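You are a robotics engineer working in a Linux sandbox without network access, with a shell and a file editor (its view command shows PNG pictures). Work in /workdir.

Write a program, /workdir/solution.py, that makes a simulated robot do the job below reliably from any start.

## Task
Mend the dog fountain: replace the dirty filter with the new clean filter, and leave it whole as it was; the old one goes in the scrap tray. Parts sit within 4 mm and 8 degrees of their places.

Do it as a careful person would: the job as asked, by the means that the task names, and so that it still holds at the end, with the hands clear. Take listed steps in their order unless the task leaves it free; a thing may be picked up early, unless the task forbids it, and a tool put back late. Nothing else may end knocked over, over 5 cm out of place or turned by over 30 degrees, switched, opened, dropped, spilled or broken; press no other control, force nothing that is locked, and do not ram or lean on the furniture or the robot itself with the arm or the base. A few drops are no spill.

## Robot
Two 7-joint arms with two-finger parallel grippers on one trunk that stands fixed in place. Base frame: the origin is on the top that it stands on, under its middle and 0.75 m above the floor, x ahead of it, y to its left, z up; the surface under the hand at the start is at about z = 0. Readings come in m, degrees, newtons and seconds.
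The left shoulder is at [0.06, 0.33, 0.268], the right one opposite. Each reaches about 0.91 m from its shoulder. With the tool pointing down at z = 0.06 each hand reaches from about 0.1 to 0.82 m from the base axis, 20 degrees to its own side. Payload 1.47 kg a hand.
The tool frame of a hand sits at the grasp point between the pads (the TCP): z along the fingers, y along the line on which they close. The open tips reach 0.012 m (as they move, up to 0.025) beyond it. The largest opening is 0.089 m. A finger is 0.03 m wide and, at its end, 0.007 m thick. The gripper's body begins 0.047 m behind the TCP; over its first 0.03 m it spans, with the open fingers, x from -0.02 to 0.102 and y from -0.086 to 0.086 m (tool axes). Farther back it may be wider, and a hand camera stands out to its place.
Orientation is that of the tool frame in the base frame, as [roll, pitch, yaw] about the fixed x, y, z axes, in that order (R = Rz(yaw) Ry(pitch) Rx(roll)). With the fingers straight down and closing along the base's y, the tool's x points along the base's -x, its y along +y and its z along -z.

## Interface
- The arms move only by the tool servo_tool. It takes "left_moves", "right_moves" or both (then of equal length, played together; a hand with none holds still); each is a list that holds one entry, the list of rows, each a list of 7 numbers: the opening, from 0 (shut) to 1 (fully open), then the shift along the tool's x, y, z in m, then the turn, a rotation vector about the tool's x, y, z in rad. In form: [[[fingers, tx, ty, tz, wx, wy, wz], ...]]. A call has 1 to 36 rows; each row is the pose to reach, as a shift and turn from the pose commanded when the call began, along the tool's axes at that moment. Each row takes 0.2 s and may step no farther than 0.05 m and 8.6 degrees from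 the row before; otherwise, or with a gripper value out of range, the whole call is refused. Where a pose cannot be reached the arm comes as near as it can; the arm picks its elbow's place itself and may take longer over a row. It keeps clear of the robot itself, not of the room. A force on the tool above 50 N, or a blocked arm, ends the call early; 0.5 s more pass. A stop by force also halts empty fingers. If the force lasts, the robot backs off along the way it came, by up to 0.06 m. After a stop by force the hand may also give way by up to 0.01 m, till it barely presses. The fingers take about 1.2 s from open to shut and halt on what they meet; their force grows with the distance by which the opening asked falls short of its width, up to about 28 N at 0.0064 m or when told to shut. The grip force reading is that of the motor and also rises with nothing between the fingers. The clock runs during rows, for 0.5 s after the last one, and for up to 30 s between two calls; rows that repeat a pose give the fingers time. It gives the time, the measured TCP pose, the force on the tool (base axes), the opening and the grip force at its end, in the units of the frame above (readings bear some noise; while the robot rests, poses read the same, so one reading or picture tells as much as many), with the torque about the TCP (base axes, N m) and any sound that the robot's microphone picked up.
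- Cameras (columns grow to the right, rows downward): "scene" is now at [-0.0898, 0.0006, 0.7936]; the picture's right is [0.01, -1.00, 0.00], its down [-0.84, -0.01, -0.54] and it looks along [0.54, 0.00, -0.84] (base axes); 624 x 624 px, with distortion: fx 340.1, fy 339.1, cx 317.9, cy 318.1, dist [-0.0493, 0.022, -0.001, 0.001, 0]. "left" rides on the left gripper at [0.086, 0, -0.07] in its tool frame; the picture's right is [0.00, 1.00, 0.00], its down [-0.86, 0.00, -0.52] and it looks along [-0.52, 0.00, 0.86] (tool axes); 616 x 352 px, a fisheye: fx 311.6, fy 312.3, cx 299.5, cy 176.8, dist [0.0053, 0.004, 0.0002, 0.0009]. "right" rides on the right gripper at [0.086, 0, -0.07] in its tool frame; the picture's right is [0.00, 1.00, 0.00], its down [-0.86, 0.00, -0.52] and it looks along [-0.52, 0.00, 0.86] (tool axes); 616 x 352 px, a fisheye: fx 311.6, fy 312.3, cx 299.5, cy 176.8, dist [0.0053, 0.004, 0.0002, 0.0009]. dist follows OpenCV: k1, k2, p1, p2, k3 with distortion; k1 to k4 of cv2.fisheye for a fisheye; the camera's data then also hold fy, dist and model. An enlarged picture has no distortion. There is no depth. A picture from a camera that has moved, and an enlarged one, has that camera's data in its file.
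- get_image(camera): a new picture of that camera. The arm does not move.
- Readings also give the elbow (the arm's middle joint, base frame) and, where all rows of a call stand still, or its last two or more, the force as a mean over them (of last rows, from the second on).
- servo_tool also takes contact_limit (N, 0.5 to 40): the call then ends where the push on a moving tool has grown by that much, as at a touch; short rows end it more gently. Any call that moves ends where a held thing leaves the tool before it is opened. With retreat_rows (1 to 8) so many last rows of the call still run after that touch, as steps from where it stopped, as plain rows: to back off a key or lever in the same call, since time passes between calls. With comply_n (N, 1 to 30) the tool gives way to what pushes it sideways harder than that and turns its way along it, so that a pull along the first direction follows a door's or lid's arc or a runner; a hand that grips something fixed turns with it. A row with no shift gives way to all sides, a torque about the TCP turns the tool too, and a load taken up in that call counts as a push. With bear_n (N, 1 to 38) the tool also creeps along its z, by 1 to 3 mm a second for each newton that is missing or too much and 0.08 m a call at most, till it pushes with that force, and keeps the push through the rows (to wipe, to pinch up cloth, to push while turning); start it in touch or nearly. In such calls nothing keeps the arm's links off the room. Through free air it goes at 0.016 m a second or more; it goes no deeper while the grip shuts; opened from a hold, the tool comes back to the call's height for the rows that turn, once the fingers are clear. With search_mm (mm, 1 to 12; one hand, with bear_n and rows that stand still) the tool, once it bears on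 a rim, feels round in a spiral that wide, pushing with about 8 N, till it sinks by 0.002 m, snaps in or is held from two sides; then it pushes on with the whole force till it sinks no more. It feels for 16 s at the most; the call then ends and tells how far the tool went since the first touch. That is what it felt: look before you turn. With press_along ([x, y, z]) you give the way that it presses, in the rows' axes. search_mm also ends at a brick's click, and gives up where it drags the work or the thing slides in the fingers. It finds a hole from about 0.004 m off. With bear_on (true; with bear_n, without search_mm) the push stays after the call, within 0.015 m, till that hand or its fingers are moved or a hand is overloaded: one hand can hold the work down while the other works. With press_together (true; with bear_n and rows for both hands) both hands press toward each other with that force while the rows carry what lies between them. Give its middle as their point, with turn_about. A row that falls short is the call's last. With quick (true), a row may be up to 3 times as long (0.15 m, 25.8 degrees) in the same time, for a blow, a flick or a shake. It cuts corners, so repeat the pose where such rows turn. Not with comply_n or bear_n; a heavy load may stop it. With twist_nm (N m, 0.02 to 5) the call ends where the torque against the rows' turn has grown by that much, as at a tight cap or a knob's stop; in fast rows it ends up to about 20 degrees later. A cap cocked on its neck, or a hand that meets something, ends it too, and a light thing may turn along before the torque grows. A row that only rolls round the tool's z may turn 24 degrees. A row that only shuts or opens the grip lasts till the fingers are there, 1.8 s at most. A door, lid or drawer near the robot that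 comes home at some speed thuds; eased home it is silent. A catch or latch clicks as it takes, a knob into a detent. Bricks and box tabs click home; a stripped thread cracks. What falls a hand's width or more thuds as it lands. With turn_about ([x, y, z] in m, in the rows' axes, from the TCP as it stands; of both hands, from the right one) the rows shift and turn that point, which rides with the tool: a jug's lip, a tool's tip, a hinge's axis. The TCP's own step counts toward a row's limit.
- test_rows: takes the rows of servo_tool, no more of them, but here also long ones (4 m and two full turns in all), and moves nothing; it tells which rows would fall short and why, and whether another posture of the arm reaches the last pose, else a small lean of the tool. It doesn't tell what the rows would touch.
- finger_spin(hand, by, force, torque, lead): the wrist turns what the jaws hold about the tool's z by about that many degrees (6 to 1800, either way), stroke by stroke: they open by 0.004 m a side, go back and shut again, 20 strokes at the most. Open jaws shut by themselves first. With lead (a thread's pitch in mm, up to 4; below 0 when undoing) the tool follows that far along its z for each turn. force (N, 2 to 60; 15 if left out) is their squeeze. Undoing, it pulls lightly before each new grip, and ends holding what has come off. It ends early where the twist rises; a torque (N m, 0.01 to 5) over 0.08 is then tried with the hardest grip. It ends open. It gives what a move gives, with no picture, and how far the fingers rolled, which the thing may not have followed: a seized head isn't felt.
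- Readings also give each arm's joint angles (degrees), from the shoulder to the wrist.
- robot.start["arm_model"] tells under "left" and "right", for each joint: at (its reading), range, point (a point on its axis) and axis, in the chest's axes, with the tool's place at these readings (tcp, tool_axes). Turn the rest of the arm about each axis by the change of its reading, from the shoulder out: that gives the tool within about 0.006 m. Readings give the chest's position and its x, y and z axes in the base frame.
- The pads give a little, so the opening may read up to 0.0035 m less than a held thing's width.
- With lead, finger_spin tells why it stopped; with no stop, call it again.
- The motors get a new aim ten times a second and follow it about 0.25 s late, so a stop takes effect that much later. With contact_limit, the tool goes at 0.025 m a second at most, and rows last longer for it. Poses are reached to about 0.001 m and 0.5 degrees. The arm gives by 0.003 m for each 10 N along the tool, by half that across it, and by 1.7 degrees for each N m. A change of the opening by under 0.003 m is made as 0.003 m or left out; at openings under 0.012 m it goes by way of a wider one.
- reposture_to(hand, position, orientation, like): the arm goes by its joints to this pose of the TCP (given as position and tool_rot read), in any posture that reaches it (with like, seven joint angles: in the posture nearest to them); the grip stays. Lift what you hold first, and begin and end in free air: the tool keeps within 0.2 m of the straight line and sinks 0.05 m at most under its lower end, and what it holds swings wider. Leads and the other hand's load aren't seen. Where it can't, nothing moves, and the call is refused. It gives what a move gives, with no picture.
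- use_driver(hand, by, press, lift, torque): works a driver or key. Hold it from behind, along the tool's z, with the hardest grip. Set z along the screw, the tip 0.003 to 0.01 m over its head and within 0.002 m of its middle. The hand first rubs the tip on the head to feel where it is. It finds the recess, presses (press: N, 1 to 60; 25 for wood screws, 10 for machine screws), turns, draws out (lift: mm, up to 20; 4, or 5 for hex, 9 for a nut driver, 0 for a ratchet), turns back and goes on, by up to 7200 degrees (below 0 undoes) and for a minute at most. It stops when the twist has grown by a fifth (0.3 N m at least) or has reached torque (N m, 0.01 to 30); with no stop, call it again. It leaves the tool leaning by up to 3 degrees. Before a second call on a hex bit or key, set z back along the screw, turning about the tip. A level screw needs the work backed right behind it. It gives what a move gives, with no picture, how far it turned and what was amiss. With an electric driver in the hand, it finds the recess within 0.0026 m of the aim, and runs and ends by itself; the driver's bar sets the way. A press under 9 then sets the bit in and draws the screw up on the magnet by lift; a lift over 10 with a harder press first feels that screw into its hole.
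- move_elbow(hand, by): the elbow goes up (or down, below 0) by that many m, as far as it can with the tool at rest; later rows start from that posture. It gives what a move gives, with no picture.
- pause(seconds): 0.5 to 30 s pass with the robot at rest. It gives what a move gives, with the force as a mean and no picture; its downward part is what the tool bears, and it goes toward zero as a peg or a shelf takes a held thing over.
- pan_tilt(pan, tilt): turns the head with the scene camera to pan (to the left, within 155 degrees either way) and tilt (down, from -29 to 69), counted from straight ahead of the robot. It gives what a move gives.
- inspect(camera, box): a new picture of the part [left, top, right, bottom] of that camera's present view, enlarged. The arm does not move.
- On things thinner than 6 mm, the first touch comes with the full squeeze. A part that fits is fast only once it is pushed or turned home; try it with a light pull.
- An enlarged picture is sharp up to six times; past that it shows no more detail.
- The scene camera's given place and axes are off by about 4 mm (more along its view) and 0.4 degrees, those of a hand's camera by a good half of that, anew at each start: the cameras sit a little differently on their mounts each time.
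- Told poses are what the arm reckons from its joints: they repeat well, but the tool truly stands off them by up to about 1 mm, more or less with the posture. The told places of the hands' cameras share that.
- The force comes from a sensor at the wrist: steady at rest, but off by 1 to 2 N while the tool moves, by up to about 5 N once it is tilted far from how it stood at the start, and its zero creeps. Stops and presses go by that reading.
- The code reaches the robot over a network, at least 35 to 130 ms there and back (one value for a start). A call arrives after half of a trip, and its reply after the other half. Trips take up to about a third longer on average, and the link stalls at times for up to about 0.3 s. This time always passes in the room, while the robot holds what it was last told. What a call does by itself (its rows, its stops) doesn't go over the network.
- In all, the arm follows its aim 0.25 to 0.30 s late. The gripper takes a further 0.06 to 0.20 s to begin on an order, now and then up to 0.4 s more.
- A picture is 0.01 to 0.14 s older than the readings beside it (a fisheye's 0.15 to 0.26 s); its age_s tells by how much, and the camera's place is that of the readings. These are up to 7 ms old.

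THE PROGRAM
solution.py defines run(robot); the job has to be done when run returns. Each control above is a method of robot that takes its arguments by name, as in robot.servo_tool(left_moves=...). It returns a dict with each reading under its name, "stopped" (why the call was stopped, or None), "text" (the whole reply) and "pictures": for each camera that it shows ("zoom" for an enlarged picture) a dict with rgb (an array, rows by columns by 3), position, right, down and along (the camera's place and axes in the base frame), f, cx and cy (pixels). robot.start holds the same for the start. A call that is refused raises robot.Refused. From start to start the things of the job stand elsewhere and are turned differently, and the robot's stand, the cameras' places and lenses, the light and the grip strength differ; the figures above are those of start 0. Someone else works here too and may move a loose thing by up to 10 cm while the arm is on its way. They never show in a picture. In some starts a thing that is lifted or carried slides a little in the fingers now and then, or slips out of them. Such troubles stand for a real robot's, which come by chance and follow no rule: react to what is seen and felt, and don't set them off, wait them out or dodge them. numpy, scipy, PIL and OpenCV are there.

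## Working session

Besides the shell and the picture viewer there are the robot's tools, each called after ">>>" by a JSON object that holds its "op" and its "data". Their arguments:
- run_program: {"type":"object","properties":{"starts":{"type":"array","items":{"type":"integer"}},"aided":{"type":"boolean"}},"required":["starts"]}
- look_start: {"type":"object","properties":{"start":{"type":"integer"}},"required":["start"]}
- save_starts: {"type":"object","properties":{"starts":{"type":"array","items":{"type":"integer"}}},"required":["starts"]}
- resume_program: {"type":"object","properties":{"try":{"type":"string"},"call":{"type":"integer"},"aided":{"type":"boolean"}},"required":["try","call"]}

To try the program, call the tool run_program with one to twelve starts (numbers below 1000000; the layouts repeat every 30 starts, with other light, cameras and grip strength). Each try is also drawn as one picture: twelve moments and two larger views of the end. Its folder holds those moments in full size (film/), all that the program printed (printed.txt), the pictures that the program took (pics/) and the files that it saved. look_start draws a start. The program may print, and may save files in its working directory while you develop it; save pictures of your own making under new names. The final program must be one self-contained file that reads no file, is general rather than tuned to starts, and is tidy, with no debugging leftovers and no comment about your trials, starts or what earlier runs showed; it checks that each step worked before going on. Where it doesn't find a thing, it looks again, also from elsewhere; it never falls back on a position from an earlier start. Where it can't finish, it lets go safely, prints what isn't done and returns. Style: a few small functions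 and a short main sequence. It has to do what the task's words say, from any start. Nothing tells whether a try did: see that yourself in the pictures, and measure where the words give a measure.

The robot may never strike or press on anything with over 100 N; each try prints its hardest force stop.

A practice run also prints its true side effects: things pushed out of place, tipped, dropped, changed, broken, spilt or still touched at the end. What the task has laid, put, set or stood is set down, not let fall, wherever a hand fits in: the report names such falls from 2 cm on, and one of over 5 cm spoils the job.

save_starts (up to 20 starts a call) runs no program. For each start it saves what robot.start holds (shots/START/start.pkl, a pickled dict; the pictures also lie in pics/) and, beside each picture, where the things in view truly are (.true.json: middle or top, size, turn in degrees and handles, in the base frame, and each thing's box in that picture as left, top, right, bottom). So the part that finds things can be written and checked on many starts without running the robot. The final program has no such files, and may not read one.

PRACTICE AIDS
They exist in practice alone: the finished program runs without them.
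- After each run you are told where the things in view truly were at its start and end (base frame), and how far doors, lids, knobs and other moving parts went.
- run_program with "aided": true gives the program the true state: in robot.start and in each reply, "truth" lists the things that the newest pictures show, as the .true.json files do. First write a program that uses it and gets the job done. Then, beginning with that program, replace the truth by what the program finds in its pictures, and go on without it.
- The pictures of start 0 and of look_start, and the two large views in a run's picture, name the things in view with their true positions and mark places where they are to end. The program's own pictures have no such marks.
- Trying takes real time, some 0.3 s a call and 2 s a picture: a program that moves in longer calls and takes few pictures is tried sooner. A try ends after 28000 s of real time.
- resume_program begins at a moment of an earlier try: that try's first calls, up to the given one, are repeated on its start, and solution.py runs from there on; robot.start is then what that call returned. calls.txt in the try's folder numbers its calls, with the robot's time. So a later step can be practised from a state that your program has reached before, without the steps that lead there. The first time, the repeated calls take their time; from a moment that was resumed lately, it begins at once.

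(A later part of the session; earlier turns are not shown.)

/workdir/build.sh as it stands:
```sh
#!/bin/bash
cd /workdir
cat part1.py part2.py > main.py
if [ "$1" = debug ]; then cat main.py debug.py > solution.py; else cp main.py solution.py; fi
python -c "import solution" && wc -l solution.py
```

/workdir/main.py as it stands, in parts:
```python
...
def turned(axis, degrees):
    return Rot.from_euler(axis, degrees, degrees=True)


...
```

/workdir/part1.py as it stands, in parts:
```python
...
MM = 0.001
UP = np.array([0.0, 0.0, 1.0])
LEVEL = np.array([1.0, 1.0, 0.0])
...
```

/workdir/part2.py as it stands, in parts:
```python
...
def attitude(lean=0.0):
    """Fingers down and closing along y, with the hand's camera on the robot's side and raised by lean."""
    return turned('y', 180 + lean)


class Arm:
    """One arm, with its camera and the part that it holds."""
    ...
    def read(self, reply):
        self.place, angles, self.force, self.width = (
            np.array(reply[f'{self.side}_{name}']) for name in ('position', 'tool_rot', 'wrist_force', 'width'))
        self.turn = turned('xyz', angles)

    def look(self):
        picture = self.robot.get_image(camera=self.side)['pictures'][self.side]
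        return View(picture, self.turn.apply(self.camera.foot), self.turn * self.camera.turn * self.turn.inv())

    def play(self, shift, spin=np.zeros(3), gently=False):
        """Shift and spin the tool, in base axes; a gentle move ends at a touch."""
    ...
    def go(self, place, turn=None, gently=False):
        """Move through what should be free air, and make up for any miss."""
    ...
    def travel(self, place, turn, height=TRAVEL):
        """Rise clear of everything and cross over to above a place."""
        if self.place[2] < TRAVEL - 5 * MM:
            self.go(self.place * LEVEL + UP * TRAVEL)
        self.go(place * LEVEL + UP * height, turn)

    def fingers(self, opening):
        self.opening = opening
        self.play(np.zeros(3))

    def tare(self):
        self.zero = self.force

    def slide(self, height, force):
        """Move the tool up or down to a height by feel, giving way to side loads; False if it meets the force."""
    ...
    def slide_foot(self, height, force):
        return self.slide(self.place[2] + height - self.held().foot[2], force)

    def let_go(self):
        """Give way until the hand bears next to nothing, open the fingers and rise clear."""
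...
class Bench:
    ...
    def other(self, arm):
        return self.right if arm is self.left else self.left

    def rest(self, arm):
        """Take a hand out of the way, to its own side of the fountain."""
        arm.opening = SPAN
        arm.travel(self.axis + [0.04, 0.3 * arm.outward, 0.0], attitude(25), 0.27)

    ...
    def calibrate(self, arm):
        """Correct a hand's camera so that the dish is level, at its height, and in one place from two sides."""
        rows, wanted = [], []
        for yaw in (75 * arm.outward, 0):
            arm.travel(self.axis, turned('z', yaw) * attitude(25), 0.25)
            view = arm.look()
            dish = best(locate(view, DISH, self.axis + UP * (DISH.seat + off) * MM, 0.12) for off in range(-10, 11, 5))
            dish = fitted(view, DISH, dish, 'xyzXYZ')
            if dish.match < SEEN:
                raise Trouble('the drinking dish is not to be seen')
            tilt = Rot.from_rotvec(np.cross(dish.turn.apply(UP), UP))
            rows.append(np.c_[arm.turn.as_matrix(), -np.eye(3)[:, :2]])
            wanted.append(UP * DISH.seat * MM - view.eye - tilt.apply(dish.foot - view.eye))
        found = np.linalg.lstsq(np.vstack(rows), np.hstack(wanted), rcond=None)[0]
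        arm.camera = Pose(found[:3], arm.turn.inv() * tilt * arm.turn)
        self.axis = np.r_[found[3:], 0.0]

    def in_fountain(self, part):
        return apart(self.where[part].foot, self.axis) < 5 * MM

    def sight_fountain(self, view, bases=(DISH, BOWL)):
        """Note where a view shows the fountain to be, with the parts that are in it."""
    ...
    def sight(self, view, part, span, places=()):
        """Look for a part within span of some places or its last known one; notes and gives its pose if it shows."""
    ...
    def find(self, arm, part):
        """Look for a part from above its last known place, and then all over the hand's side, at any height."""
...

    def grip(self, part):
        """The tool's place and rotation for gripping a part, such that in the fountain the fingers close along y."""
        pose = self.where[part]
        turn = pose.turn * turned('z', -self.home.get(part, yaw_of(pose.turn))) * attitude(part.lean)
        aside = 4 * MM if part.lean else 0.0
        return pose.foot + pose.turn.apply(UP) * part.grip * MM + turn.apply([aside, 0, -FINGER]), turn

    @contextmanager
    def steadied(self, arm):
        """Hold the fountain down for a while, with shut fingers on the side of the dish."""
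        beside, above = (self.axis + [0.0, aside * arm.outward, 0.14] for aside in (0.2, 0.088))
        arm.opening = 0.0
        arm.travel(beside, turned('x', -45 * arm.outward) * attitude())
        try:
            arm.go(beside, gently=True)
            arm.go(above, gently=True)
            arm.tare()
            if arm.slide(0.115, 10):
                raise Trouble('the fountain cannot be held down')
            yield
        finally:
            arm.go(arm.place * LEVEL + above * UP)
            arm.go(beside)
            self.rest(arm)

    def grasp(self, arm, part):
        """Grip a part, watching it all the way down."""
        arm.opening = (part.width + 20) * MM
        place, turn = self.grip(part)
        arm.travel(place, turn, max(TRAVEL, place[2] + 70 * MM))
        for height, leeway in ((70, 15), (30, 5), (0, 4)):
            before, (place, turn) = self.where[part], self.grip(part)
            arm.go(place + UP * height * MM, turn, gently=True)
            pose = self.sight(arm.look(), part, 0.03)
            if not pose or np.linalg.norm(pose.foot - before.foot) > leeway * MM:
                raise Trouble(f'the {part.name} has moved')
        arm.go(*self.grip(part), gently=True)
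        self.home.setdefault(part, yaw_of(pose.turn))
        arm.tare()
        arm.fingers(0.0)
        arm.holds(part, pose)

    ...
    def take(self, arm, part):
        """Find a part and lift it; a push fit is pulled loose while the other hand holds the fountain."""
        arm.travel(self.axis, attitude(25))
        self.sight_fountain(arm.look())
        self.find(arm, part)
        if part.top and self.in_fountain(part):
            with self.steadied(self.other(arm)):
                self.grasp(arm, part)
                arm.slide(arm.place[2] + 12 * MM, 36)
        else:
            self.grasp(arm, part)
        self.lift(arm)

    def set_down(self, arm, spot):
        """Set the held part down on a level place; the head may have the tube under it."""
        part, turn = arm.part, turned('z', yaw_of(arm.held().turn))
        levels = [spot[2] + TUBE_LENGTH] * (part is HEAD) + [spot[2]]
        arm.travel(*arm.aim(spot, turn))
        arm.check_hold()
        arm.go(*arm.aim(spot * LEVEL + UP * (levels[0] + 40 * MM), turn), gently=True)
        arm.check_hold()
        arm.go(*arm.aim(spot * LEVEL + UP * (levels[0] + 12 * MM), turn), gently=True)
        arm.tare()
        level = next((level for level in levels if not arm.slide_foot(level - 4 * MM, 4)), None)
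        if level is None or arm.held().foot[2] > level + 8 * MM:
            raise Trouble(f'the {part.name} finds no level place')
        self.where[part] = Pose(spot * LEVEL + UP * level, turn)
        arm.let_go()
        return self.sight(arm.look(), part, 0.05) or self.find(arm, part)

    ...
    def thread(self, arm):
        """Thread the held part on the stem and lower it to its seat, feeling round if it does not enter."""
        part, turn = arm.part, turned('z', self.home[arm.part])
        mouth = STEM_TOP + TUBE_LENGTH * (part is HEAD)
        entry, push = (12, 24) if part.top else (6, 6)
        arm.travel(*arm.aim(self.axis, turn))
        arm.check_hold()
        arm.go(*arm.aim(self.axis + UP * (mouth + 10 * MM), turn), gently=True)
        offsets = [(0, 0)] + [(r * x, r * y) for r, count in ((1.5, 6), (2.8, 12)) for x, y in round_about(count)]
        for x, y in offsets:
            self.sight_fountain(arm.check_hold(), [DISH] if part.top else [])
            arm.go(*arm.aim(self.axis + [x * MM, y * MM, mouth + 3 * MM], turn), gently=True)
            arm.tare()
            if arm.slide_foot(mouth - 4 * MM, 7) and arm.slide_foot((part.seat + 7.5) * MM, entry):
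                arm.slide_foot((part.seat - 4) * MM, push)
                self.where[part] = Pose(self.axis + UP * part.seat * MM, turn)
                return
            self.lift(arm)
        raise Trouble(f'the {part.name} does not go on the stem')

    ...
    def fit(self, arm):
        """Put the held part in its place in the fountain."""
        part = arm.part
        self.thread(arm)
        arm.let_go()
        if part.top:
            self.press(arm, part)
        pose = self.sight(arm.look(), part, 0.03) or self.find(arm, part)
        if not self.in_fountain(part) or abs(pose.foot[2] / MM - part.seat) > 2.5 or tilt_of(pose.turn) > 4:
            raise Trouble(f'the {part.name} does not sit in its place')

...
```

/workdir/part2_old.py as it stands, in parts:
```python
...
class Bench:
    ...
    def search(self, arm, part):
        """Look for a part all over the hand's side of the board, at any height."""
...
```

```bash
cd /workdir; for s in 41 37; do echo == $s; grep -n -B7 -A3 "limit at" runs/024_start$s/trace.txt | cut -c1-250; done
```

```text
== 41
539-617 736.9 r [335.3  -0.4 136.4] [179.7, 0.3, 179.9] F [0.2, 0.6, -1.1] w 0.032  
540-618 737.6 r [335.5  -0.2 135.5] [179.7, 0.3, 179.9] F [0.0, 0.5, -1.1] w 0.032  
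541-619 738.4 r [335.4  -0.3 134.6] [179.7, 0.2, 180.0] F [0.1, 0.7, -0.1] w 0.032  
542-620 739.2 r [335.4  -0.2 134.6] [179.7, 0.3, 180.0] F [-0.6, -0.3, 2.9] w 0.032  
543-621 740.0 r [335.4  -0.2 134.6] [179.7, 0.3, 180.0] F [0.7, -0.9, 4.7] w 0.032  
544-622 740.8 r [335.3  -0.2 134.6] [179.7, 0.3, 179.9] F [1.9, 0.0, 2.7] w 0.032  
545-623 741.5 r [335.3  -0.2 134.6] [179.7, 0.3, 179.9] F [0.1, -0.8, 3.5] w 0.032  
546:624 742.5 r [336.6  -1.4 135.9] [179.6, 0.4, -180.0] F [1.3, 4.9, 0.1] w 0.0312  ['stopped in row 1 (right hand): the force on the tool passed its limit at 147 N (the readings are from after th']
547-625 743.2 r [336.6  -1.5 135.8] [179.6, 0.4, 179.9] F [1.2, 4.1, 0.8] w 0.0312  
548-626 744.0 r [336.8  -1.5 135.8] [179.6, 0.2, 180.0] F [-0.8, 2.9, 0.1] w 0.0312  
549-627 744.8 r [337.1  -1.5 135.8] [179.7, 0.2, 179.8] F [0.2, 1.2, 0.5] w 0.0312  
== 37
467-531 629.6 r [337.2   0.1 139.7] [179.7, 0.3, 179.7] F [0.7, 0.2, -1.5] w 0.0319  
468-532 630.4 r [337.2   0.1 139.2] [179.7, 0.3, 179.7] F [0.7, -0.1, -1.3] w 0.0319  
469-533 631.2 r [337.2   0.2 138.4] [179.7, 0.3, 179.7] F [1.0, 0.0, -1.5] w 0.0319  
470-534 632.0 r [335.9   0.1 137.3] [179.7, 0.3, 179.8] F [0.5, 0.2, -1.3] w 0.0319  
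471-535 632.8 r [336.8  -0.4 136.6] [179.7, 0.3, 179.7] F [0.3, 0.1, -1.2] w 0.0319  
472-536 633.6 r [337.2  -0.1 135.6] [179.8, 0.3, 179.7] F [0.5, 0.4, 0.3] w 0.0319  
473-537 634.4 r [336.7  -0.1 135.6] [179.8, 0.4, 179.7] F [2.0, -0.4, 3.3] w 0.0319  
474:538 635.0 r [335.1   6.2 137.2] [178.6, 0.3, -179.8] F [1.4, 12.9, -2.8] w 0.0317  ['stopped in row 1 (right hand): the force on the tool passed its limit at 50 N (the readings are from after the']
475-539 635.8 r [335.1   6.8 137. ] [179.0, 0.5, -179.8] F [-0.3, 12.2, -1.1] w 0.0317  
476-540 636.6 r [335.2   6.5 137. ] [178.9, 0.5, -179.7] F [-0.7, 14.1, 0.8] w 0.0317  
477-541 637.4 r [335.2   6.5 136.9] [178.9, 0.5, -179.7] F [-0.9, 13.8, 2.4] w 0.0317  
```

```bash
cd /workdir && sed -n '/MOVE right dirty/,/MOVE right hair strainer fit/p' runs/024_start41/debug.txt | cut -c1-190
```

```text
[230 279s] MOVE right dirty filter scrap
[235 286s]   axis #31 [335.8  -0.3] [('drin', '0.20', '106.1'), ('bowl', '0.71', '5.4')] None
[238 288s]   sight dirty filter #32 [336.4  -0.6  53.2] yaw 30 tilt 0.0 m 0.82 
[242 295s]   sight dirty filter #33 [336.7  -0.4  54.1] yaw 30 tilt 0.0 m 0.71 
[245 298s]   sight dirty filter #34 [336.9  -0.3  54.9] yaw 30 tilt 0.0 m 0.66 
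[247 301s]   sight dirty filter #35 [336.6  -0.   55.4] yaw 30 tilt 0.0 m 0.57 
[254 309s]   ! r [343.3   0.3 133.6] ['stopped in row 10 (right hand): the held thing left the tool; the commanded pose is now the measured one', 'stopped in row 10 (right hand): the held th
[254 309s] TROUBLE the dirty filter is not in the fingers
[255 311s] TROUBLE the dirty filter is not in the fingers
[256 312s] TROUBLE the dirty filter is not in the fingers
[267 327s]   axis #36 [335.4  -1.1] [('drin', '0.19', '105.1'), ('bowl', '0.90', '4.5')] None
[270 329s]   sight dirty filter #37 [336.2   0.8  53.6] yaw 30 tilt 0.0 m 0.82 
[274 336s]   sight dirty filter #38 [336.9   0.6  54.7] yaw 30 tilt 0.0 m 0.70 
[276 338s]   sight dirty filter #39 [336.9   0.1  55. ] yaw 30 tilt 0.0 m 0.64 
[278 341s]   sight dirty filter #40 [336.8   0.2  55.3] yaw 30 tilt 0.0 m 0.61 
[293 358s]   slide r 198.9 14 True [343.2   0.  199.4] load [-0.1 -0.1 -0.5] foot 156.4
[298 364s]   sight scrap tray #41 [ 434.6 -359.3    8.2] yaw -0 tilt 0.0 m 0.67 
[301 367s]   hold dirty filter #42 moved [-0.8 -0.2  0.7] 0.2deg m 0.59 
[304 376s]   hold dirty filter #43 moved [ 0.1 -0.1 -0.2] 0.1deg m 0.48 
[315 387s]   slide r 48.5 4 False [ 442.7 -358.2   51.9] load [-1.7  0.3  6.5] foot 9.4
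[321 392s]   sight dirty filter #44 [ 434.2 -359.2   10.2] yaw 30 tilt 0.0 m 0.59 
[326 397s]   sight scrap tray #45 [ 434.9 -360.7    8.4] yaw -0 tilt 0.0 m 0.98 
[326 397s] MOVE left clean filter fit
[331 404s]   axis #46 [335.2   0.9] [('drin', '0.27', '98.3'), ('bowl', '0.89', '5.3')] None
[334 409s]   sight clean filter #47 [416.6 394.8   6. ] yaw 4 tilt 0.0 m 0.97 
[338 418s]   sight clean filter #48 [417.1 394.6   6.1] yaw 4 tilt 0.0 m 0.88 
[341 422s]   sight clean filter #49 [416.9 394.8   6.1] yaw 3 tilt 0.0 m 0.83 
[344 425s]   sight clean filter #50 [417.1 394.7   6.2] yaw 3 tilt 0.0 m 0.81 
[351 433s]   ! l [423.6 390.8  82.8] ['stopped in row 8 (left hand): the held thing left the tool; the commanded pose is now the measured one', 'stopped in row 8 (left hand): the held thing 
[351 433s] TROUBLE the clean filter is not in the fingers
[352 434s] TROUBLE the clean filter is not in the fingers
[353 434s] TROUBLE the clean filter is not in the fingers
[364 448s]   axis #51 [335.8   1. ] [('drin', '0.25', '98.0'), ('bowl', '0.91', '5.5')] None
[367 453s]   sight clean filter #52 [417.3 394.6   6.3] yaw 3 tilt 0.0 m 0.97 
[372 463s]   sight clean filter #53 [417.  395.3   6.2] yaw 3 tilt 0.0 m 0.91 
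[375 467s]   sight clean filter #54 [417.  395.1   6.2] yaw 3 tilt 0.0 m 0.83 
[378 470s]   sight clean filter #55 [417.1 394.8   6.1] yaw 3 tilt 0.0 m 0.81 
[393 488s]   slide l 157.7 14 True [423.7 392.1 157.8] load [ 0.1 -0.1 -0.4] foot 116.1
[398 495s]   hold clean filter #56 moved [0.1 0.9 0.2] 0.0deg m 0.74 
[401 499s]   hold clean filter #57 moved [-0.3  0.1  0.1] 0.1deg m 0.72 
[409 506s]   slide l 185.4 7 True [344.2   0.3 184.5] load [0.1 0.  0. ] foot 143.1
[421 519s]   slide l 104.9 6 True [343.8   0.2 104.4] load [-0.2 -0.2  0. ] foot 63.0
[432 528s]   slide l 93.4 6 False [343.9   0.1  97.5] load [0.2 1.7 8.2] foot 56.1
[440 534s]   sight clean filter #58 [336.1   1.   55.2] yaw 30 tilt 0.0 m 0.72 
[440 534s] MOVE right hair strainer fit
```

```bash
cd /workdir && cat > t_jolt.py <<'EOF'

def run(robot):
    import re
    np.set_printoptions(linewidth=200, suppress=True, precision=1)
    a = Arm(robot, 'right'); a.opening = 0.0
    rng = np.random.default_rng(0)
    def truth():
        t = {t['name']: t for t in robot.get_image(camera='right')['truth']}
        return t
    a.go(a.place * LEVEL + UP * 0.142); a.tare()
    t = truth(); print(t['drinking dish'])
    key = [k for k in t['drinking dish'] if 'turn' in k or 'yaw' in k][0]
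    for yaw, force in [(0, 5), (7.5, 5), (3.7, 5), (0, 1)] * 2:
        out = []
        for trial in range(5):
            t = truth()
            rel = t['drinking dish'][key] - t['dog fountain'][key] if 'dog fountain' in t else 0
            d = (yaw - rel + 7.5) % 15 - 7.5 if trial == 0 or out[-1] != '.' else 0
            if abs(d) > 0.9: a.play(np.zeros(3), UP * np.radians(d))
            a.slide(0.125, force)
            z = a.place[2]
            rows = [[0.0, *(rng.uniform(-1, 1, 3) * [0.0004, 0.0004, 0.0007]).tolist(), 0, 0, 0] for _ in range(12)]
            rows = [r for r in rows for _ in range(3)]
            rows[-1] = [0.0] + [0.0] * 6
            t0 = robot.servo_tool(right_moves=[[[0.0] * 7]])['time']
            r = robot.servo_tool(right_moves=[rows]); a.read(r)
            m = re.search(r'limit at (\d+)', r['stopped'] or '')
            out.append(f"{m[1]}N@{r['time'] - t0:.0f}s" if m else '.')
            a.slide(z + 0.006, 30)
        t = truth()
        print(yaw, force, out, re.findall('stops so far.*', r['text']), t['drinking dish'][key], t.get('dog fountain', {}).get(key), t.get('dog fountain', {}).get('centre'))
EOF
cat part1.py part2.py t_jolt.py > solution.py
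```

```text
(no output)
```

>>> {"op": "resume_program", "data": {"try": "runs/024_start41", "call": 614, "aided": true}}

```text
start 41: the program ran to its end; ended at 1556 s after 719 calls; force stops 1, the hardest at 176 N; side effects: fountain dish is still touched; picture: runs/025_start41/film.png
truly, at the start (base frame, m): clean filter middle [0.417, 0.394, 0.019], turned -117.0 degrees; drinking dish middle [0.336, 0.0, 0.114], turned -90.0 degrees; spout tube middle [0.336, 0.0, 0.144], turned -90.0 degrees; spout head middle [0.336, 0.0, 0.166], turned -90.0 degrees; fountain scrap top [0.436, -0.36, 0.01], turned -90.0 degrees; dog fountain middle [0.336, 0.0, 0.077], turned -90.0 degrees; grey work board middle [0.366, 0.0, 0.003], turned -90.0 degrees; scrap tray middle [0.436, -0.36, 0.019], turned -90.0 degrees
truly, at the end (base frame, m): clean filter middle [0.338, 0.0, 0.069], turned -90.0 degrees; drinking dish middle [0.337, 0.0, 0.12], turned -60.0 degrees; spout tube middle [0.336, 0.2, 0.026], turned -90.0 degrees; spout head middle [0.336, 0.2, 0.048], turned -90.0 degrees; dirty filter middle [0.434, -0.358, 0.023], turned -90.0 degrees; fountain scrap top [0.436, -0.359, 0.01], turned -90.0 degrees; dog fountain middle [0.338, 0.0, 0.077], turned -90.0 degrees; grey work board middle [0.366, 0.001, 0.003], turned -90.0 degrees; yellow t-shirt middle [0.692, -0.009, 0.032], its own corners (two of the hem, then the upper outer ends) [[0.771, -0.005, 0.001], [0.699, -0.013, 0.001], [0.643, 0.089, 0.001], [0.747, -0.086, 0.001]], the middle of its top edge [0.608, 0.013, 0.005], 21% lying open; scrap tray middle [0.436, -0.359, 0.019], turned -90.0 degrees; folded purple t-shirt middle [0.715, 0.345, 0.031], turned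 91.0 degrees; folded green t-shirt middle [0.705, 0.34, 0.01], turned 89.0 degrees
{'name': 'drinking dish', 'centre': [0.335, -0.001, 0.121], 'size': [0.194, 0.194, 0.02], 'yaw': -90.0, 'tilt': 0, 'foot_top_z': [0.111, 0.131]}
0 5 ['.', '.', '.', '.', '.'] ['stops so far: 1, the hardest at 176 N'] -67.0 -89.0 [0.338, -0.004, 0.077]
7.5 5 ['.', '.', '.', '.', '.'] ['stops so far: 1, the hardest at 176 N'] -67.0 -89.0 [0.338, -0.003, 0.077]
3.7 5 ['.', '.', '.', '.', '.'] ['stops so far: 1, the hardest at 176 N'] -26.0 -89.0 [0.337, -0.002, 0.077]
0 1 ['.', '.', '.', '.', '.'] ['stops so far: 1, the hardest at 176 N'] -29.0 -89.0 [0.337, -0.002, 0.077]
0 5 ['.', '.', '.', '.', '.'] ['stops so far: 1, the hardest at 176 N'] -29.0 -89.0 [0.337, -0.002, 0.077]
7.5 5 ['.', '.', '.', '.', '.'] ['stops so far: 1, the hardest at 176 N'] -36.0 -89.0 [0.338, -0.001, 0.077]
3.7 5 ['.', '.', '.', '.', '.'] ['stops so far: 1, the hardest at 176 N'] -66.0 -90.0 [0.338, 0.0, 0.077]
0 1 ['.', '.', '.', '.', '.'] ['stops so far: 1, the hardest at 176 N'] -60.0 -90.0 [0.338, 0.0, 0.077]
```

```bash
cd /workdir; ls runs/025_start41; sed -n '612,640p' runs/025_start41/calls.txt | cut -c1-260; grep -c . runs/025_start41/calls.txt
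```

```text
calls.txt
film
film.png
pics
printed.txt
solution.py
612 733.0 s servo_tool
613 733.8 s servo_tool
614 734.5 s servo_tool
615 735.3 s servo_tool
616 735.4 s get_image
617 735.5 s get_image
618 736.2 s servo_tool
619 737.0 s servo_tool
620 737.8 s servo_tool
621 739.0 s servo_tool
622 739.8 s servo_tool
623 740.5 s servo_tool
624 748.3 s servo_tool
625 749.1 s servo_tool
626 749.9 s servo_tool
627 750.6 s servo_tool
628 751.4 s servo_tool
629 752.2 s servo_tool
630 753.0 s servo_tool
631 753.7 s servo_tool
632 754.5 s servo_tool
633 755.3 s servo_tool
634 755.3 s get_image
635 756.1 s servo_tool
636 756.9 s servo_tool
637 757.7 s servo_tool
638 758.8 s servo_tool
639 759.6 s servo_tool
640 760.4 s servo_tool
1333
```

```bash
cd /workdir && awk '$1>=606 && $1<=634' runs/024_start41/trace.txt | cut -c1-120; echo; awk '$1>=536 && $1<=556' runs/024_start37/trace.txt | cut -c1-120
```

```text
606 728.3 r [335.4  -0.2 146.5] [179.7, 0.3, 179.9] F [-0.1, 0.4, -1.3] w 0.032  
607 729.1 r [335.4  -0.2 146. ] [179.7, 0.3, 180.0] F [0.1, 0.5, -1.1] w 0.032  
608 729.9 r [335.4  -0.1 145.4] [179.7, 0.3, 180.0] F [0.3, 0.8, -0.9] w 0.032  
609 730.6 r [335.4  -0.4 144.1] [179.7, 0.3, 180.0] F [0.1, 0.4, -1.1] w 0.032  
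610 731.4 r [335.4  -0.3 143.1] [179.7, 0.3, 180.0] F [-0.1, 0.4, -1.3] w 0.032  
611 732.2 r [335.4  -0.4 142.2] [179.7, 0.3, 180.0] F [0.1, 0.3, -1.2] w 0.032  
612 733.0 r [335.3  -0.3 141.2] [179.7, 0.3, 180.0] F [0.1, 0.5, -1.1] w 0.032  
613 733.8 r [335.5  -0.4 140.1] [179.7, 0.3, 180.0] F [-0.3, 0.5, -1.1] w 0.032  
614 734.5 r [335.5  -0.3 139.1] [179.7, 0.3, 180.0] F [-0.3, 0.5, -1.3] w 0.032  
615 735.3 r [335.4  -0.2 138. ] [179.7, 0.3, 179.9] F [-0.2, 0.4, -1.0] w 0.032  
616 736.1 r [335.4  -0.5 137.2] [179.7, 0.3, 179.9] F [0.2, 0.6, -1.0] w 0.032  
617 736.9 r [335.3  -0.4 136.4] [179.7, 0.3, 179.9] F [0.2, 0.6, -1.1] w 0.032  
618 737.6 r [335.5  -0.2 135.5] [179.7, 0.3, 179.9] F [0.0, 0.5, -1.1] w 0.032  
619 738.4 r [335.4  -0.3 134.6] [179.7, 0.2, 180.0] F [0.1, 0.7, -0.1] w 0.032  
620 739.2 r [335.4  -0.2 134.6] [179.7, 0.3, 180.0] F [-0.6, -0.3, 2.9] w 0.032  
621 740.0 r [335.4  -0.2 134.6] [179.7, 0.3, 180.0] F [0.7, -0.9, 4.7] w 0.032  
622 740.8 r [335.3  -0.2 134.6] [179.7, 0.3, 179.9] F [1.9, 0.0, 2.7] w 0.032  
623 741.5 r [335.3  -0.2 134.6] [179.7, 0.3, 179.9] F [0.1, -0.8, 3.5] w 0.032  
624 742.5 r [336.6  -1.4 135.9] [179.6, 0.4, -180.0] F [1.3, 4.9, 0.1] w 0.0312  ['stopped in row 1 (right hand): the fo
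625 743.2 r [336.6  -1.5 135.8] [179.6, 0.4, 179.9] F [1.2, 4.1, 0.8] w 0.0312  
626 744.0 r [336.8  -1.5 135.8] [179.6, 0.2, 180.0] F [-0.8, 2.9, 0.1] w 0.0312  
627 744.8 r [337.1  -1.5 135.8] [179.7, 0.2, 179.8] F [0.2, 1.2, 0.5] w 0.0312  
628 746.2 r [337.   -1.7 135.4] [-179.8, 0.2, 179.8] F [-0.1, 0.1, 0.3] w 0.0516  
629 747.5 r [337.3  -2.6 185.7] [-179.8, 0.2, 179.8] F [-0.2, 0.2, 0.5] w 0.0516  
630 748.3 r [337.4  -1.4 185.5] [-179.8, 0.2, 179.8] F [-0.1, 0.3, 0.3] w 0.0516 G 
632 749.6 r [337.   -1.3 229.5] [-179.8, 0.3, 179.8] F [-0.3, 0.3, 0.3] w 0.0888  
633 750.4 r [337.1  -1.4 229.3] [-179.8, 0.2, 179.8] F [-0.2, 0.3, 0.3] w 0.0888 G 
634 753.8 r [ 375.4 -300.8  269.3] [179.8, -25.3, -179.7] F [-0.4, 0.4, 0.4] w 0.0888  

536 633.6 r [337.2  -0.1 135.6] [179.8, 0.3, 179.7] F [0.5, 0.4, 0.3] w 0.0319  
537 634.4 r [336.7  -0.1 135.6] [179.8, 0.4, 179.7] F [2.0, -0.4, 3.3] w 0.0319  
538 635.0 r [335.1   6.2 137.2] [178.6, 0.3, -179.8] F [1.4, 12.9, -2.8] w 0.0317  ['stopped in row 1 (right hand): the 
539 635.8 r [335.1   6.8 137. ] [179.0, 0.5, -179.8] F [-0.3, 12.2, -1.1] w 0.0317  
540 636.6 r [335.2   6.5 137. ] [178.9, 0.5, -179.7] F [-0.7, 14.1, 0.8] w 0.0317  
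541 637.4 r [335.2   6.5 136.9] [178.9, 0.5, -179.7] F [-0.9, 13.8, 2.4] w 0.0317  
542 638.2 r [335.3   6.5 136.8] [178.9, 0.4, -179.6] F [-3.5, 12.8, 3.7] w 0.0317  
543 639.0 r [335.3   6.4 136.8] [178.9, 0.4, -179.5] F [-3.3, 14.1, 5.1] w 0.0317  
544 639.8 r [335.6   6.3 136.3] [179.0, 0.4, -179.6] F [-2.0, 11.0, 4.4] w 0.0317  
545 640.6 r [335.6   6.3 136.3] [179.0, 0.4, -179.6] F [-2.4, 7.3, 3.7] w 0.0317  
546 641.4 r [335.6   6.3 136.3] [179.0, 0.4, -179.6] F [-0.9, 5.1, 4.2] w 0.0317  
547 642.2 r [335.6   6.3 136.3] [179.1, 0.4, -179.8] F [-0.2, 6.7, 1.5] w 0.0317  
548 643.0 r [335.7   6.3 136.3] [179.2, 0.4, -179.9] F [-0.6, 3.0, 1.5] w 0.0317  
549 643.8 r [335.7   6.3 136.3] [179.2, 0.4, -179.9] F [-0.6, 2.8, 1.3] w 0.0317  
550 644.6 r [335.7   6.3 136.3] [179.2, 0.4, -179.9] F [-0.5, 2.8, 1.3] w 0.0317  
551 645.4 r [335.6   6.3 136.3] [179.3, 0.4, 179.9] F [0.9, 2.2, -0.4] w 0.0317  
552 646.6 r [335.6   5.4 135.4] [179.8, 0.4, 179.9] F [0.7, -0.1, 0.0] w 0.0521  
553 648.0 r [335.6   5.  185.8] [179.8, 0.4, 179.9] F [0.6, -0.2, 0.2] w 0.0521  
554 648.8 r [335.6   5.1 185.7] [179.8, 0.4, 179.9] F [0.7, -0.1, 0.0] w 0.0521 G 
556 650.3 r [335.5   5.7 185.5] [179.8, 0.4, 179.9] F [0.6, -0.1, 0.0] w 0.072  
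```

```bash
cd /workdir && for r in 012_start6 012_start7 012_start11 012_start18 013_start11 013_start6; do echo == $r; grep -i "pop\|pull\|drive" runs/$r/printed.txt | head -n 5 | cut -c1-330; done; echo; grep -l "limit at" runs/01[234]*/printed.txt; for s in 37 41 48 32; do grep -B4 "pop" runs/024_start$s/trace.txt | awk '{printf "%s ", $0; print ""}' | sed 's/\[[^]]*\] F/F/' | cut -c1-90; done
```

```text
== 012_start6
44.7 l [0.3361, 0.0001, 0.1971] [-179.8, 0.0, 180.0] F [0.0, 0.0, 0.0] w 0.0502 gf 27.6  ['heard: pop']
   PULL [3, 5, 8, 8, 10, 12, 13, 15, 16, 17, 0] True
73.3 l [0.3354, 0.0018, 0.1643] [180.0, -0.2, -179.8] F [-3.2, 9.2, -2.8] w 0.0241 gf 27.6  ['heard: pop']
   PULL [2, 5, 8, 10, 12, 14, 14, 3] True
== 012_start7
47.3 l [0.3359, 0.0003, 0.1964] [-179.8, -0.1, -179.9] F [0.3, -0.1, -0.3] w 0.05 gf 27.2  ['heard: pop']
   PULL [0, 3, 6, 8, 11, 13, 15, 15, 15, 15, 0] True
76.3 l [0.3359, 0.0002, 0.1618] [-179.7, 0.1, -179.8] F [1.6, 0.6, 0.3] w 0.0241 gf 27.8  ['heard: pop']
   PULL [3, 6, 8, 11, 0] True
== 012_start11
46.3 l [0.3356, 0.0007, 0.1956] [179.9, 0.2, 180.0] F [0.1, -0.2, -0.2] w 0.0499 gf 27.6  ['heard: pop']
   PULL [2, 6, 8, 10, 10, 12, 12, 12, 15, 15, 0] True
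78.4 l [0.3348, 0.0015, 0.1679] [179.7, 0.1, -179.9] F [-4.4, 8.5, -3.7] w 0.024 gf 28.2  ['heard: pop']
   PULL [0, 0, 2, 5, 8, 10, 12, 15, 18, 18, 4] True
== 012_start18
   PULL [0, 3, 6, 8, 11, 13, 13, 14, 14, 4] False
46.6 l [0.3359, 0.0997, 0.231] [-179.9, 0.1, -180.0] F [-0.1, -0.1, -0.3] w 0.0501 gf 27.2  ['heard: pop']
70.2 l [0.3362, 0.0995, 0.1627] [179.9, 0.1, 179.9] F [-2.3, 4.6, -0.6] w 0.024 gf 27.6  ['heard: pop']
   PULL [3, 6, 6, 9, 1] True
== 013_start11
0.4 [0.4, -0.6, -0.1] False | 0.6 [0.9, -1.1, -2.9] False | 0.6 [1.2, -1.5, -5.9] False | 0.6 [1.8, -2.2, -8.1] False | 0.6 [2.5, -2.8, -10.2] False | 0.6 [3.3, -3.8, -11.8] False | 1.0 [3.3, -4.2, -12.5] False | 2.6 [3.1, -4.1, -14.9] False | 3.0 [3.4, -4.0, -14.9] False | 24.1 l [0.3366, -0.0008, 0.1995] [-179.7, 0.3, -180.0] 
== 013_start6
0.7 [0.5, 0.0, 0.7] False | 0.7 [1.1, -0.7, -2.2] False | 0.7 [1.3, -1.2, -5.5] False | 0.7 [1.8, -2.2, -7.8] False | 0.7 [2.7, -3.1, -10.6] False | 0.7 [3.3, -4.3, -12.5] False | 0.8 [4.0, -5.2, -15.1] False | 1.4 [4.2, -5.7, -16.3] False | 2.3 [4.3, -6.2, -16.6] False | 2.8 [4.7, -6.2, -17.3] False | 4.5 [4.2, -6.1, -15.9] Fal

61 90.0 l [333.7   0.4 181.1] F [1.0, -1.7, -3.5] w 0.0497   
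62 90.8 l [333.7   0.5 181.1] F [1.5, -3.0, -6.4] w 0.0497   
63 91.6 l [333.8   0.3 181.1] F [-1.3, 0.4, -8.6] w 0.0497   
64 92.4 l [333.7   0.3 181.2] F [0.6, 0.5, -12.3] w 0.0497   
65 93.2 l [334.5  -0.7 187.4] F [-1.6, 4.6, -2.7] w 0.0497  ['heard: pop'] 
59 85.8 l [334.8   0.  181.3] F [1.4, -1.9, -5.6] w 0.0496   
60 86.6 l [334.8   0.  181.3] F [2.2, -3.3, -8.2] w 0.0496   
61 87.4 l [335.   -0.1 181.3] F [-0.8, -0.2, -10.4] w 0.0496   
62 88.2 l [335.   -0.1 181.3] F [-1.3, 0.4, -14.0] w 0.0496   
63 88.9 l [335.7  -0.9 188.2] F [-1.2, 3.5, -2.5] w 0.0496  ['heard: pop'] 
52 82.5 l [335.7 100.2 180.6] F [0.0, 0.5, 0.5] w 0.0497   
53 84.1 l [335.6 100.2 180.6] F [1.4, -1.4, -2.6] w 0.0497   
54 84.9 l [335.6 100.1 180.6] F [1.1, 1.3, -5.1] w 0.0497   
55 85.7 l [335.7 100.2 180.6] F [-0.9, -0.9, -8.6] w 0.0497   
56 86.5 l [336.8  99.7 186.1] F [-3.3, 2.9, -1.5] w 0.0497  ['heard: pop'] 
60 96.4 l [337.3  49.4 181.1] F [-1.0, 2.7, 1.5] w 0.0497   
61 97.3 l [337.2  49.3 181.1] F [-0.3, 2.3, 0.1] w 0.0497   
62 98.2 l [337.2  49.5 181.2] F [0.7, -0.8, -4.1] w 0.0497   
63 99.1 l [337.2  49.4 181.2] F [0.7, 1.5, -6.5] w 0.0497   
64 100.0 l [337.7  49.  186. ] F [-0.4, 1.6, -1.0] w 0.0497  ['heard: pop'] 
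```

View /workdir/runs/024_start37/film.png

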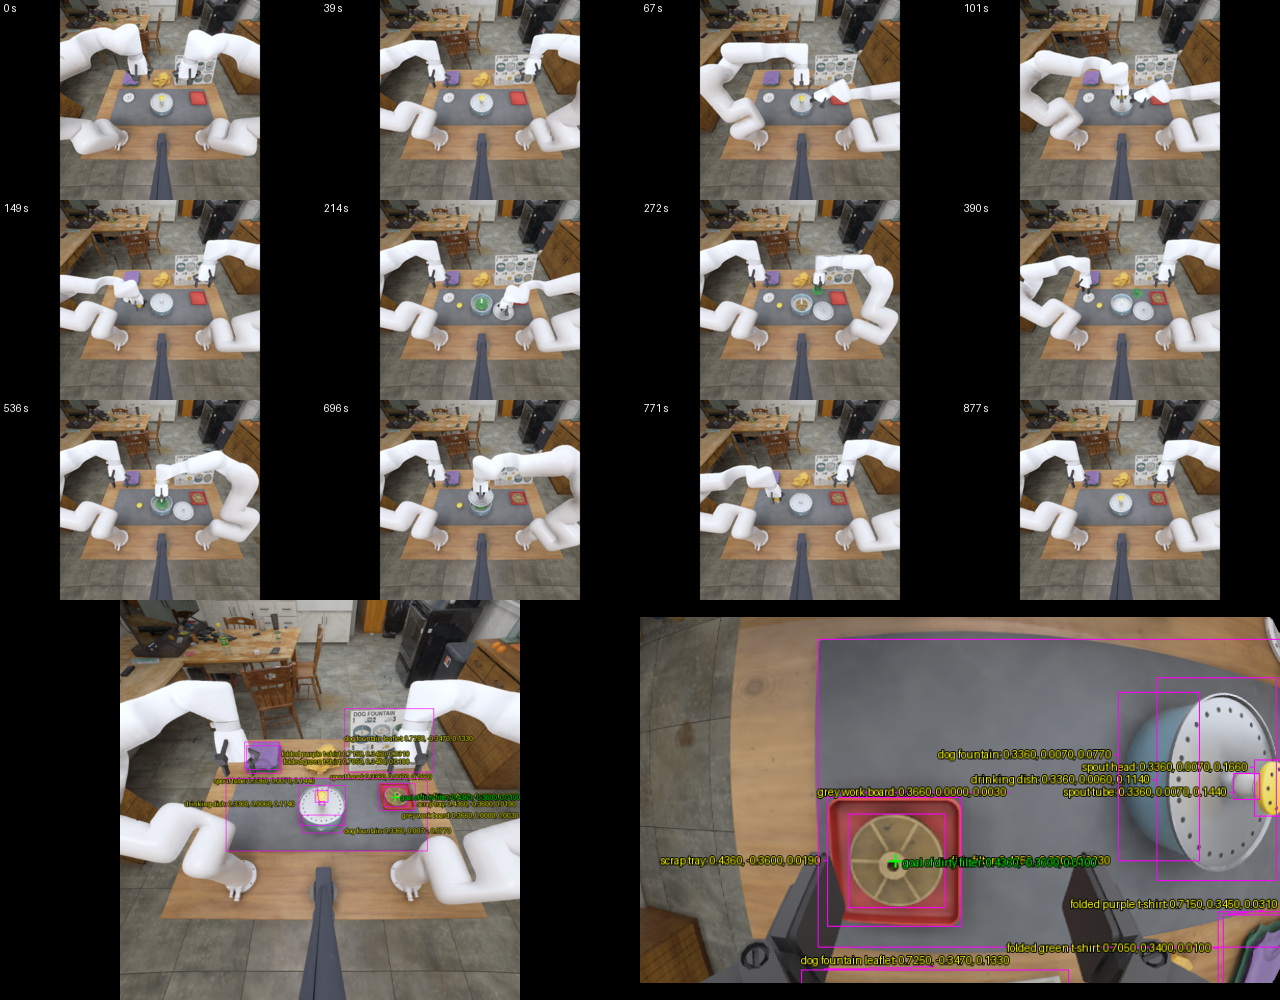

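```bash
cd /workdir && grep -h "slide r 115" runs/016*/debug.txt runs/024*/debug.txt | cut -c1-120; for r in runs/016* runs/024*; do sed -n '/MOVE right drinking dish fit/,/MOVE left/p' $r/debug.txt | grep "hold\|slide r 1[23]" | cut -c1-130; done
```

```text
[46 70s]   slide r 115.0 13 False [336.4 -87.4 127.8] load [-2.8 -1.1 14.2] foot None
[45 69s]   slide r 115.0 13 False [333.9 -87.9 128. ] load [-2.6 -1.3 14.3] foot None
[137 177s]   slide r 115.0 13 False [336.  -88.6 127.9] load [-2.6 -1.6 14.3] foot None
[46 80s]   slide r 115.0 10 False [336.1 -39.4 127.4] load [-0.7  0.7 11.6] foot None
[47 74s]   slide r 115.0 10 False [334.8 -88.3 127.9] load [-1.5 -0.8 11.5] foot None
[48 74s]   slide r 115.0 10 False [335.9 -87.7 127.9] load [-1.8 -0.6 11.2] foot None
[42 70s]   slide r 115.0 10 False [336.5  12.5 127.4] load [-1.6 -2.1 10.5] foot None
[462 550s]   hold drinking dish #55 moved [ 0.5  1.5 -4.9] 0.4deg m 0.82 err [-0.5  1.1 -0.3] tt 0
[465 554s]   hold drinking dish #56 moved [ 0.2 -0.5 -0.4] 0.2deg m 0.83 err [-0.1  1.  -1. ] tt 0
[495 580s]   slide r 136.7 6 False [336.3  -0.2 140. ] load [-1.6 -2.1  7.2] foot 103.3
[597 707s]   hold drinking dish #66 moved [ 0.2 -0.3  0.1] 0.2deg m 0.72 err [-2.  -0.5 -0.2] tt 0
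[600 711s]   hold drinking dish #67 moved [-0.4  0.2 -0. ] 0.1deg m 0.71 err [-1.5  0.2  0. ] tt 0
[630 737s]   slide r 131.1 6 False [335.6   0.8 134.8] load [-1.6 -1.5  7.3] foot 103.7
[510 665s]   hold drinking dish #62 moved [-0.3  0.5  0.2] 0.0deg m 0.68 
[513 670s]   hold drinking dish #63 moved [ 0.1  0.4 -0.3] 0.0deg m 0.69 
[545 701s]   slide r 131.2 6 False [335.7  50.6 136.8] load [0.4 0.5 7.6] foot 105.6
[503 603s]   hold drinking dish #62 moved [ 0.1 -0.   0.2] 0.0deg m 0.71 
[506 607s]   hold drinking dish #63 moved [-0.1  0.1 -0.4] 0.1deg m 0.75 
[543 639s]   slide r 131.5 6 False [335.3   6.4 136.8] load [-4.  13.8  6.4] foot 105.3
[598 696s]   hold drinking dish #70 moved [-0.1  0.3  0.2] 0.4deg m 0.78 
[600 699s]   hold drinking dish #71 moved [-0.1 -0.2 -0.1] 0.0deg m 0.77 
[632 727s]   slide r 131.9 6 False [336.6   7.7 135.8] load [-1.2  0.1  7.3] foot 103.9
[588 710s]   hold drinking dish #76 moved [-0.1  0.2 -0.3] 0.1deg m 0.77 
[590 714s]   hold drinking dish #77 moved [-0.1  0.   0.1] 0.0deg m 0.78 
[621 740s]   slide r 130.7 6 False [335.4  -0.2 134.6] load [ 0.8 -1.2  6. ] foot 103.9
[489 603s]   hold drinking dish #62 moved [0.2 0.3 0.1] 0.1deg m 0.72 
[492 608s]   hold drinking dish #63 moved [ 0.1  0.2 -0.5] 0.1deg m 0.71 
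[524 636s]   slide r 131.8 6 False [336.3  99.7 135.6] load [-1.1 -0.4  6.2] foot 103.8
```

```bash
cd /workdir && cat > t_jolt.py <<'EOF'

def run(robot):
    import re
    np.set_printoptions(linewidth=200, suppress=True, precision=1)
    read = Arm.read
    def rd(s, r):
        read(s, r); s.text = r.get('text', '')
        if 'limit at' in (r.get('stopped') or ''): print('STOP', phase, re.search(r'limit at (\d+)', r['stopped'])[1])
    Arm.read = rd
    phase = 'start'
    a = Arm(robot, 'right'); a.opening = 0.0
    rng = np.random.default_rng(0)
    def truth():
        t = {t['name']: t for t in robot.get_image(camera='right')['truth']}
        return t['drinking dish']['yaw'], t['drinking dish']['centre'], t['dog fountain']['yaw'], t['dog fountain']['centre']
    a.tare(); c = a.place * LEVEL
    for n in range(80):
        phase = f'{n} lower'
        a.slide(0.1346 + 0.003, 3)
        c = a.place * LEVEL
        phase = f'{n} drop'
        a.fingers(0.052)
        if n % 4 == 3:
            t = truth()
        phase = f'{n} grip'
        a.play(c + np.r_[rng.uniform(-0.7, 0.7, 2) * MM, 0.1346] - a.place)
        a.tare()
        a.fingers(0.0)
        phase = f'{n} lift'
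        a.slide(0.139, 14)
        if n % 4 == 3:
            d = (t[2] - t[0] + 180) % 360 - 180
            if abs(d) > 0.5 or n % 16 == 15: print(n, t)
            if abs(d) > 0.5:
                a.play(np.zeros(3), UP * np.radians(d))
    print(re.findall('stops so far.*', a.text))
EOF
cat part1.py part2.py t_jolt.py > solution.py
```

```text
(no output)
```

>>> {"op": "resume_program", "data": {"try": "runs/024_start41", "call": 614, "aided": true}}

```text
start 41: the program ran to its end; ended at 1513 s after 895 calls; force stops 1, the hardest at 50 N; side effects: fountain dish is still touched; picture: runs/026_start41/film.png
truly, at the start (base frame, m): clean filter middle [0.417, 0.394, 0.019], turned -117.0 degrees; drinking dish middle [0.336, 0.0, 0.114], turned -90.0 degrees; spout tube middle [0.336, 0.0, 0.144], turned -90.0 degrees; spout head middle [0.336, 0.0, 0.166], turned -90.0 degrees; fountain scrap top [0.436, -0.36, 0.01], turned -90.0 degrees; dog fountain middle [0.336, 0.0, 0.077], turned -90.0 degrees; grey work board middle [0.366, 0.0, 0.003], turned -90.0 degrees; scrap tray middle [0.436, -0.36, 0.019], turned -90.0 degrees
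truly, at the end (base frame, m): drinking dish middle [0.339, -0.002, 0.119], turned -85.0 degrees; spout tube middle [0.336, 0.199, 0.026], turned -90.0 degrees; spout head middle [0.336, 0.2, 0.048], turned -90.0 degrees; dirty filter middle [0.434, -0.359, 0.023], turned -90.0 degrees; fountain scrap top [0.436, -0.36, 0.01], turned -90.0 degrees; dog fountain middle [0.338, -0.001, 0.077], turned -85.0 degrees; grey work board middle [0.366, 0.0, 0.003], turned -90.0 degrees; yellow t-shirt middle [0.692, -0.009, 0.032], its own corners (two of the hem, then the upper outer ends) [[0.771, -0.005, 0.001], [0.699, -0.013, 0.001], [0.643, 0.089, 0.001], [0.747, -0.086, 0.001]], the middle of its top edge [0.608, 0.013, 0.005], 21% lying open; scrap tray middle [0.436, -0.36, 0.019], turned -90.0 degrees; folded purple t-shirt middle [0.715, 0.345, 0.031], turned 91.0 degrees; folded green t-shirt middle [0.705, 0.34, 0.01], turned 89.0 degrees
3 (-92.0, [0.335, -0.001, 0.114], -90.0, [0.336, 0.0, 0.077])
STOP 5 grip 50
7 (-87.0, [0.337, -0.005, 0.114], -85.0, [0.338, -0.004, 0.077])
11 (-84.0, [0.338, -0.005, 0.114], -85.0, [0.338, -0.004, 0.077])
15 (-85.0, [0.338, -0.004, 0.114], -85.0, [0.338, -0.004, 0.077])
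19 (-84.0, [0.338, -0.003, 0.114], -85.0, [0.338, -0.004, 0.077])
27 (-84.0, [0.338, -0.004, 0.114], -85.0, [0.338, -0.004, 0.077])
31 (-85.0, [0.338, -0.004, 0.114], -85.0, [0.338, -0.004, 0.077])
35 (-86.0, [0.337, -0.004, 0.114], -85.0, [0.338, -0.004, 0.077])
39 (-86.0, [0.339, -0.004, 0.114], -85.0, [0.338, -0.004, 0.077])
47 (-85.0, [0.338, -0.004, 0.114], -85.0, [0.338, -0.004, 0.077])
59 (-86.0, [0.338, -0.002, 0.114], -85.0, [0.338, -0.001, 0.077])
63 (-84.0, [0.339, -0.002, 0.114], -85.0, [0.338, -0.001, 0.077])
71 (-84.0, [0.339, -0.001, 0.114], -85.0, [0.338, -0.001, 0.077])
79 (-85.0, [0.339, -0.002, 0.114], -85.0, [0.338, -0.001, 0.077])
['stops so far: 1, the hardest at 50 N']
```

```bash
cd /workdir && python - <<'EOF'
s = open('part2.py').read()
def sub(a, b):
    global s
    assert s.count(a) == 1, a
    s = s.replace(a, b)
a = s.index("    @contextmanager"); b = s.index("    def grasp(self")
s = s[:a] + '''    @contextmanager
    def held_down(self, arm):
        """Keep the fountain from rising for a while, with shut fingers just over the side of the dish."""
        beside, above = (self.axis + [0.0, aside * arm.outward, 0.14] for aside in (0.2, 0.088))
        arm.opening = 0.0
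        arm.travel(beside, turned('x', -45 * arm.outward) * attitude())
        try:
            for place in (beside, above, above - UP * 10 * MM):
                arm.go(place, gently=True)
            yield
        finally:
            arm.go(beside, gently=True)
            self.rest(arm)

''' + s[b:]
sub('''        """Find a part and lift it; a push fit is pulled loose while the other hand holds the fountain."""
''', '''        """Find a part and lift it; for a fit so tight that it might lift the fountain, the other hand helps."""
''')
sub('''        if part.top and self.in_fountain(part):
            with self.steadied(self.other(arm)):
                self.grasp(arm, part)
                arm.slide(arm.place[2] + 12 * MM, 36)
        else:
            self.grasp(arm, part)
''', '''        self.grasp(arm, part)
        if part.top and not arm.slide(arm.place[2] + 12 * MM, 16):
            arm.let_go()
            with self.held_down(self.other(arm)):
                self.grasp(arm, part)
                arm.slide(arm.place[2] + 12 * MM, 36)
''')
sub('''        """Thread the held part on the stem and lower it to its seat, feeling round if it does not enter."""''',
    '''        """Thread the held part on the stem, feeling round if it does not enter; a loose part ends just over its seat."""''')
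sub('''        entry, push = (12, 24) if part.top else (6, 6)
''', '''        entry, end, push = (12, part.seat - 4, 24) if part.top else (6, part.seat + 3, 3)
''')
sub("arm.slide_foot((part.seat - 4) * MM, push)", "arm.slide_foot(end * MM, push)")
sub('''        pose = self.sight(arm.look(), part, 0.03) or self.find(arm, part)
        if not self.in''', '''        view = arm.look()
        self.sight_fountain(view)
        pose = self.sight(view, part, 0.03) or self.find(arm, part)
        if not self.in''')
sub("arm.slide_foot(level - 4 * MM, 4)), None)", "arm.slide_foot(level - 6 * MM, 4)), None)")
open('part2.py', 'w').write(s)
EOF
./build.sh debug; cat > summ.py <<'EOF'
import sys, re, glob
for d in sorted(glob.glob(f'runs/{sys.argv[1]}_start*')):
    txt = open(d + '/debug.txt').read()
    lines = txt.split('\n')
    moves = re.findall(r'MOVE \w+ (?:\w+ )(\w+) (\w+)', txt)
    tr = open(d + '/trace.txt').read().split('\n')
    pulls = [min(float(re.search(r'F \[.*?, .*?, (.*?)\]', l)[1]) for l in tr[i - 4:i]) for i, l in enumerate(tr) if 'heard: pop' in l]
    snaps = [max(float(re.search(r'F \[.*?, .*?, (.*?)\]', l)[1]) for l in tr[i - 2:i + 1]) for i, l in enumerate(tr) if 'heard: snap' in l]
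    miss = []
    for seg in re.split(r'MOVE ', txt)[1:]:
        head = seg.split('\n')[0].split()
        if head[-1] == 'fit':
            n = len(re.findall(r' (?:7|12|6) False', seg))
            if n: miss.append((head[2], n))
    low = {}
    for k, n, m in re.findall(r'(sight|hold) \w+ (\w+) #.*? m ([\d.]+)', txt):
        low[k[0] + n[:4]] = min(low.get(k[0] + n[:4], 1), float(m))
    print(d[5:], 'tube' if ('tube', 'park') in moves else 'join', 'pull', pulls, 'snap', snaps, 'miss', miss, 'low', {k: v for k, v in low.items() if v < 0.52},
          'sounds', sorted(set(re.findall(r'heard: (\w+)', txt)) - {'pop', 'snap'}), 'stops', re.findall(r'limit at (\d+)', txt))
EOF
python summ.py 024
```

```text
719 solution.py
024_start32 join pull [-6.5] snap [16.0] miss [('filter', 1), ('strainer', 1), ('dish', 1)] low {'hfilt': 0.43} sounds [] stops []
024_start37 join pull [-12.3] snap [17.0] miss [('filter', 1), ('strainer', 1), ('dish', 2)] low {'sstra': 0.5, 'hfilt': 0.43} sounds [] stops ['50']
024_start41 join pull [-14.0] snap [26.2] miss [('filter', 1), ('strainer', 1), ('dish', 1)] low {'sstra': 0.51, 'hfilt': 0.48} sounds [] stops ['147']
024_start48 join pull [-8.6] snap [12.8] miss [('filter', 1), ('strainer', 1), ('dish', 1)] low {'sstra': 0.48, 'hfilt': 0.48} sounds [] stops []
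```

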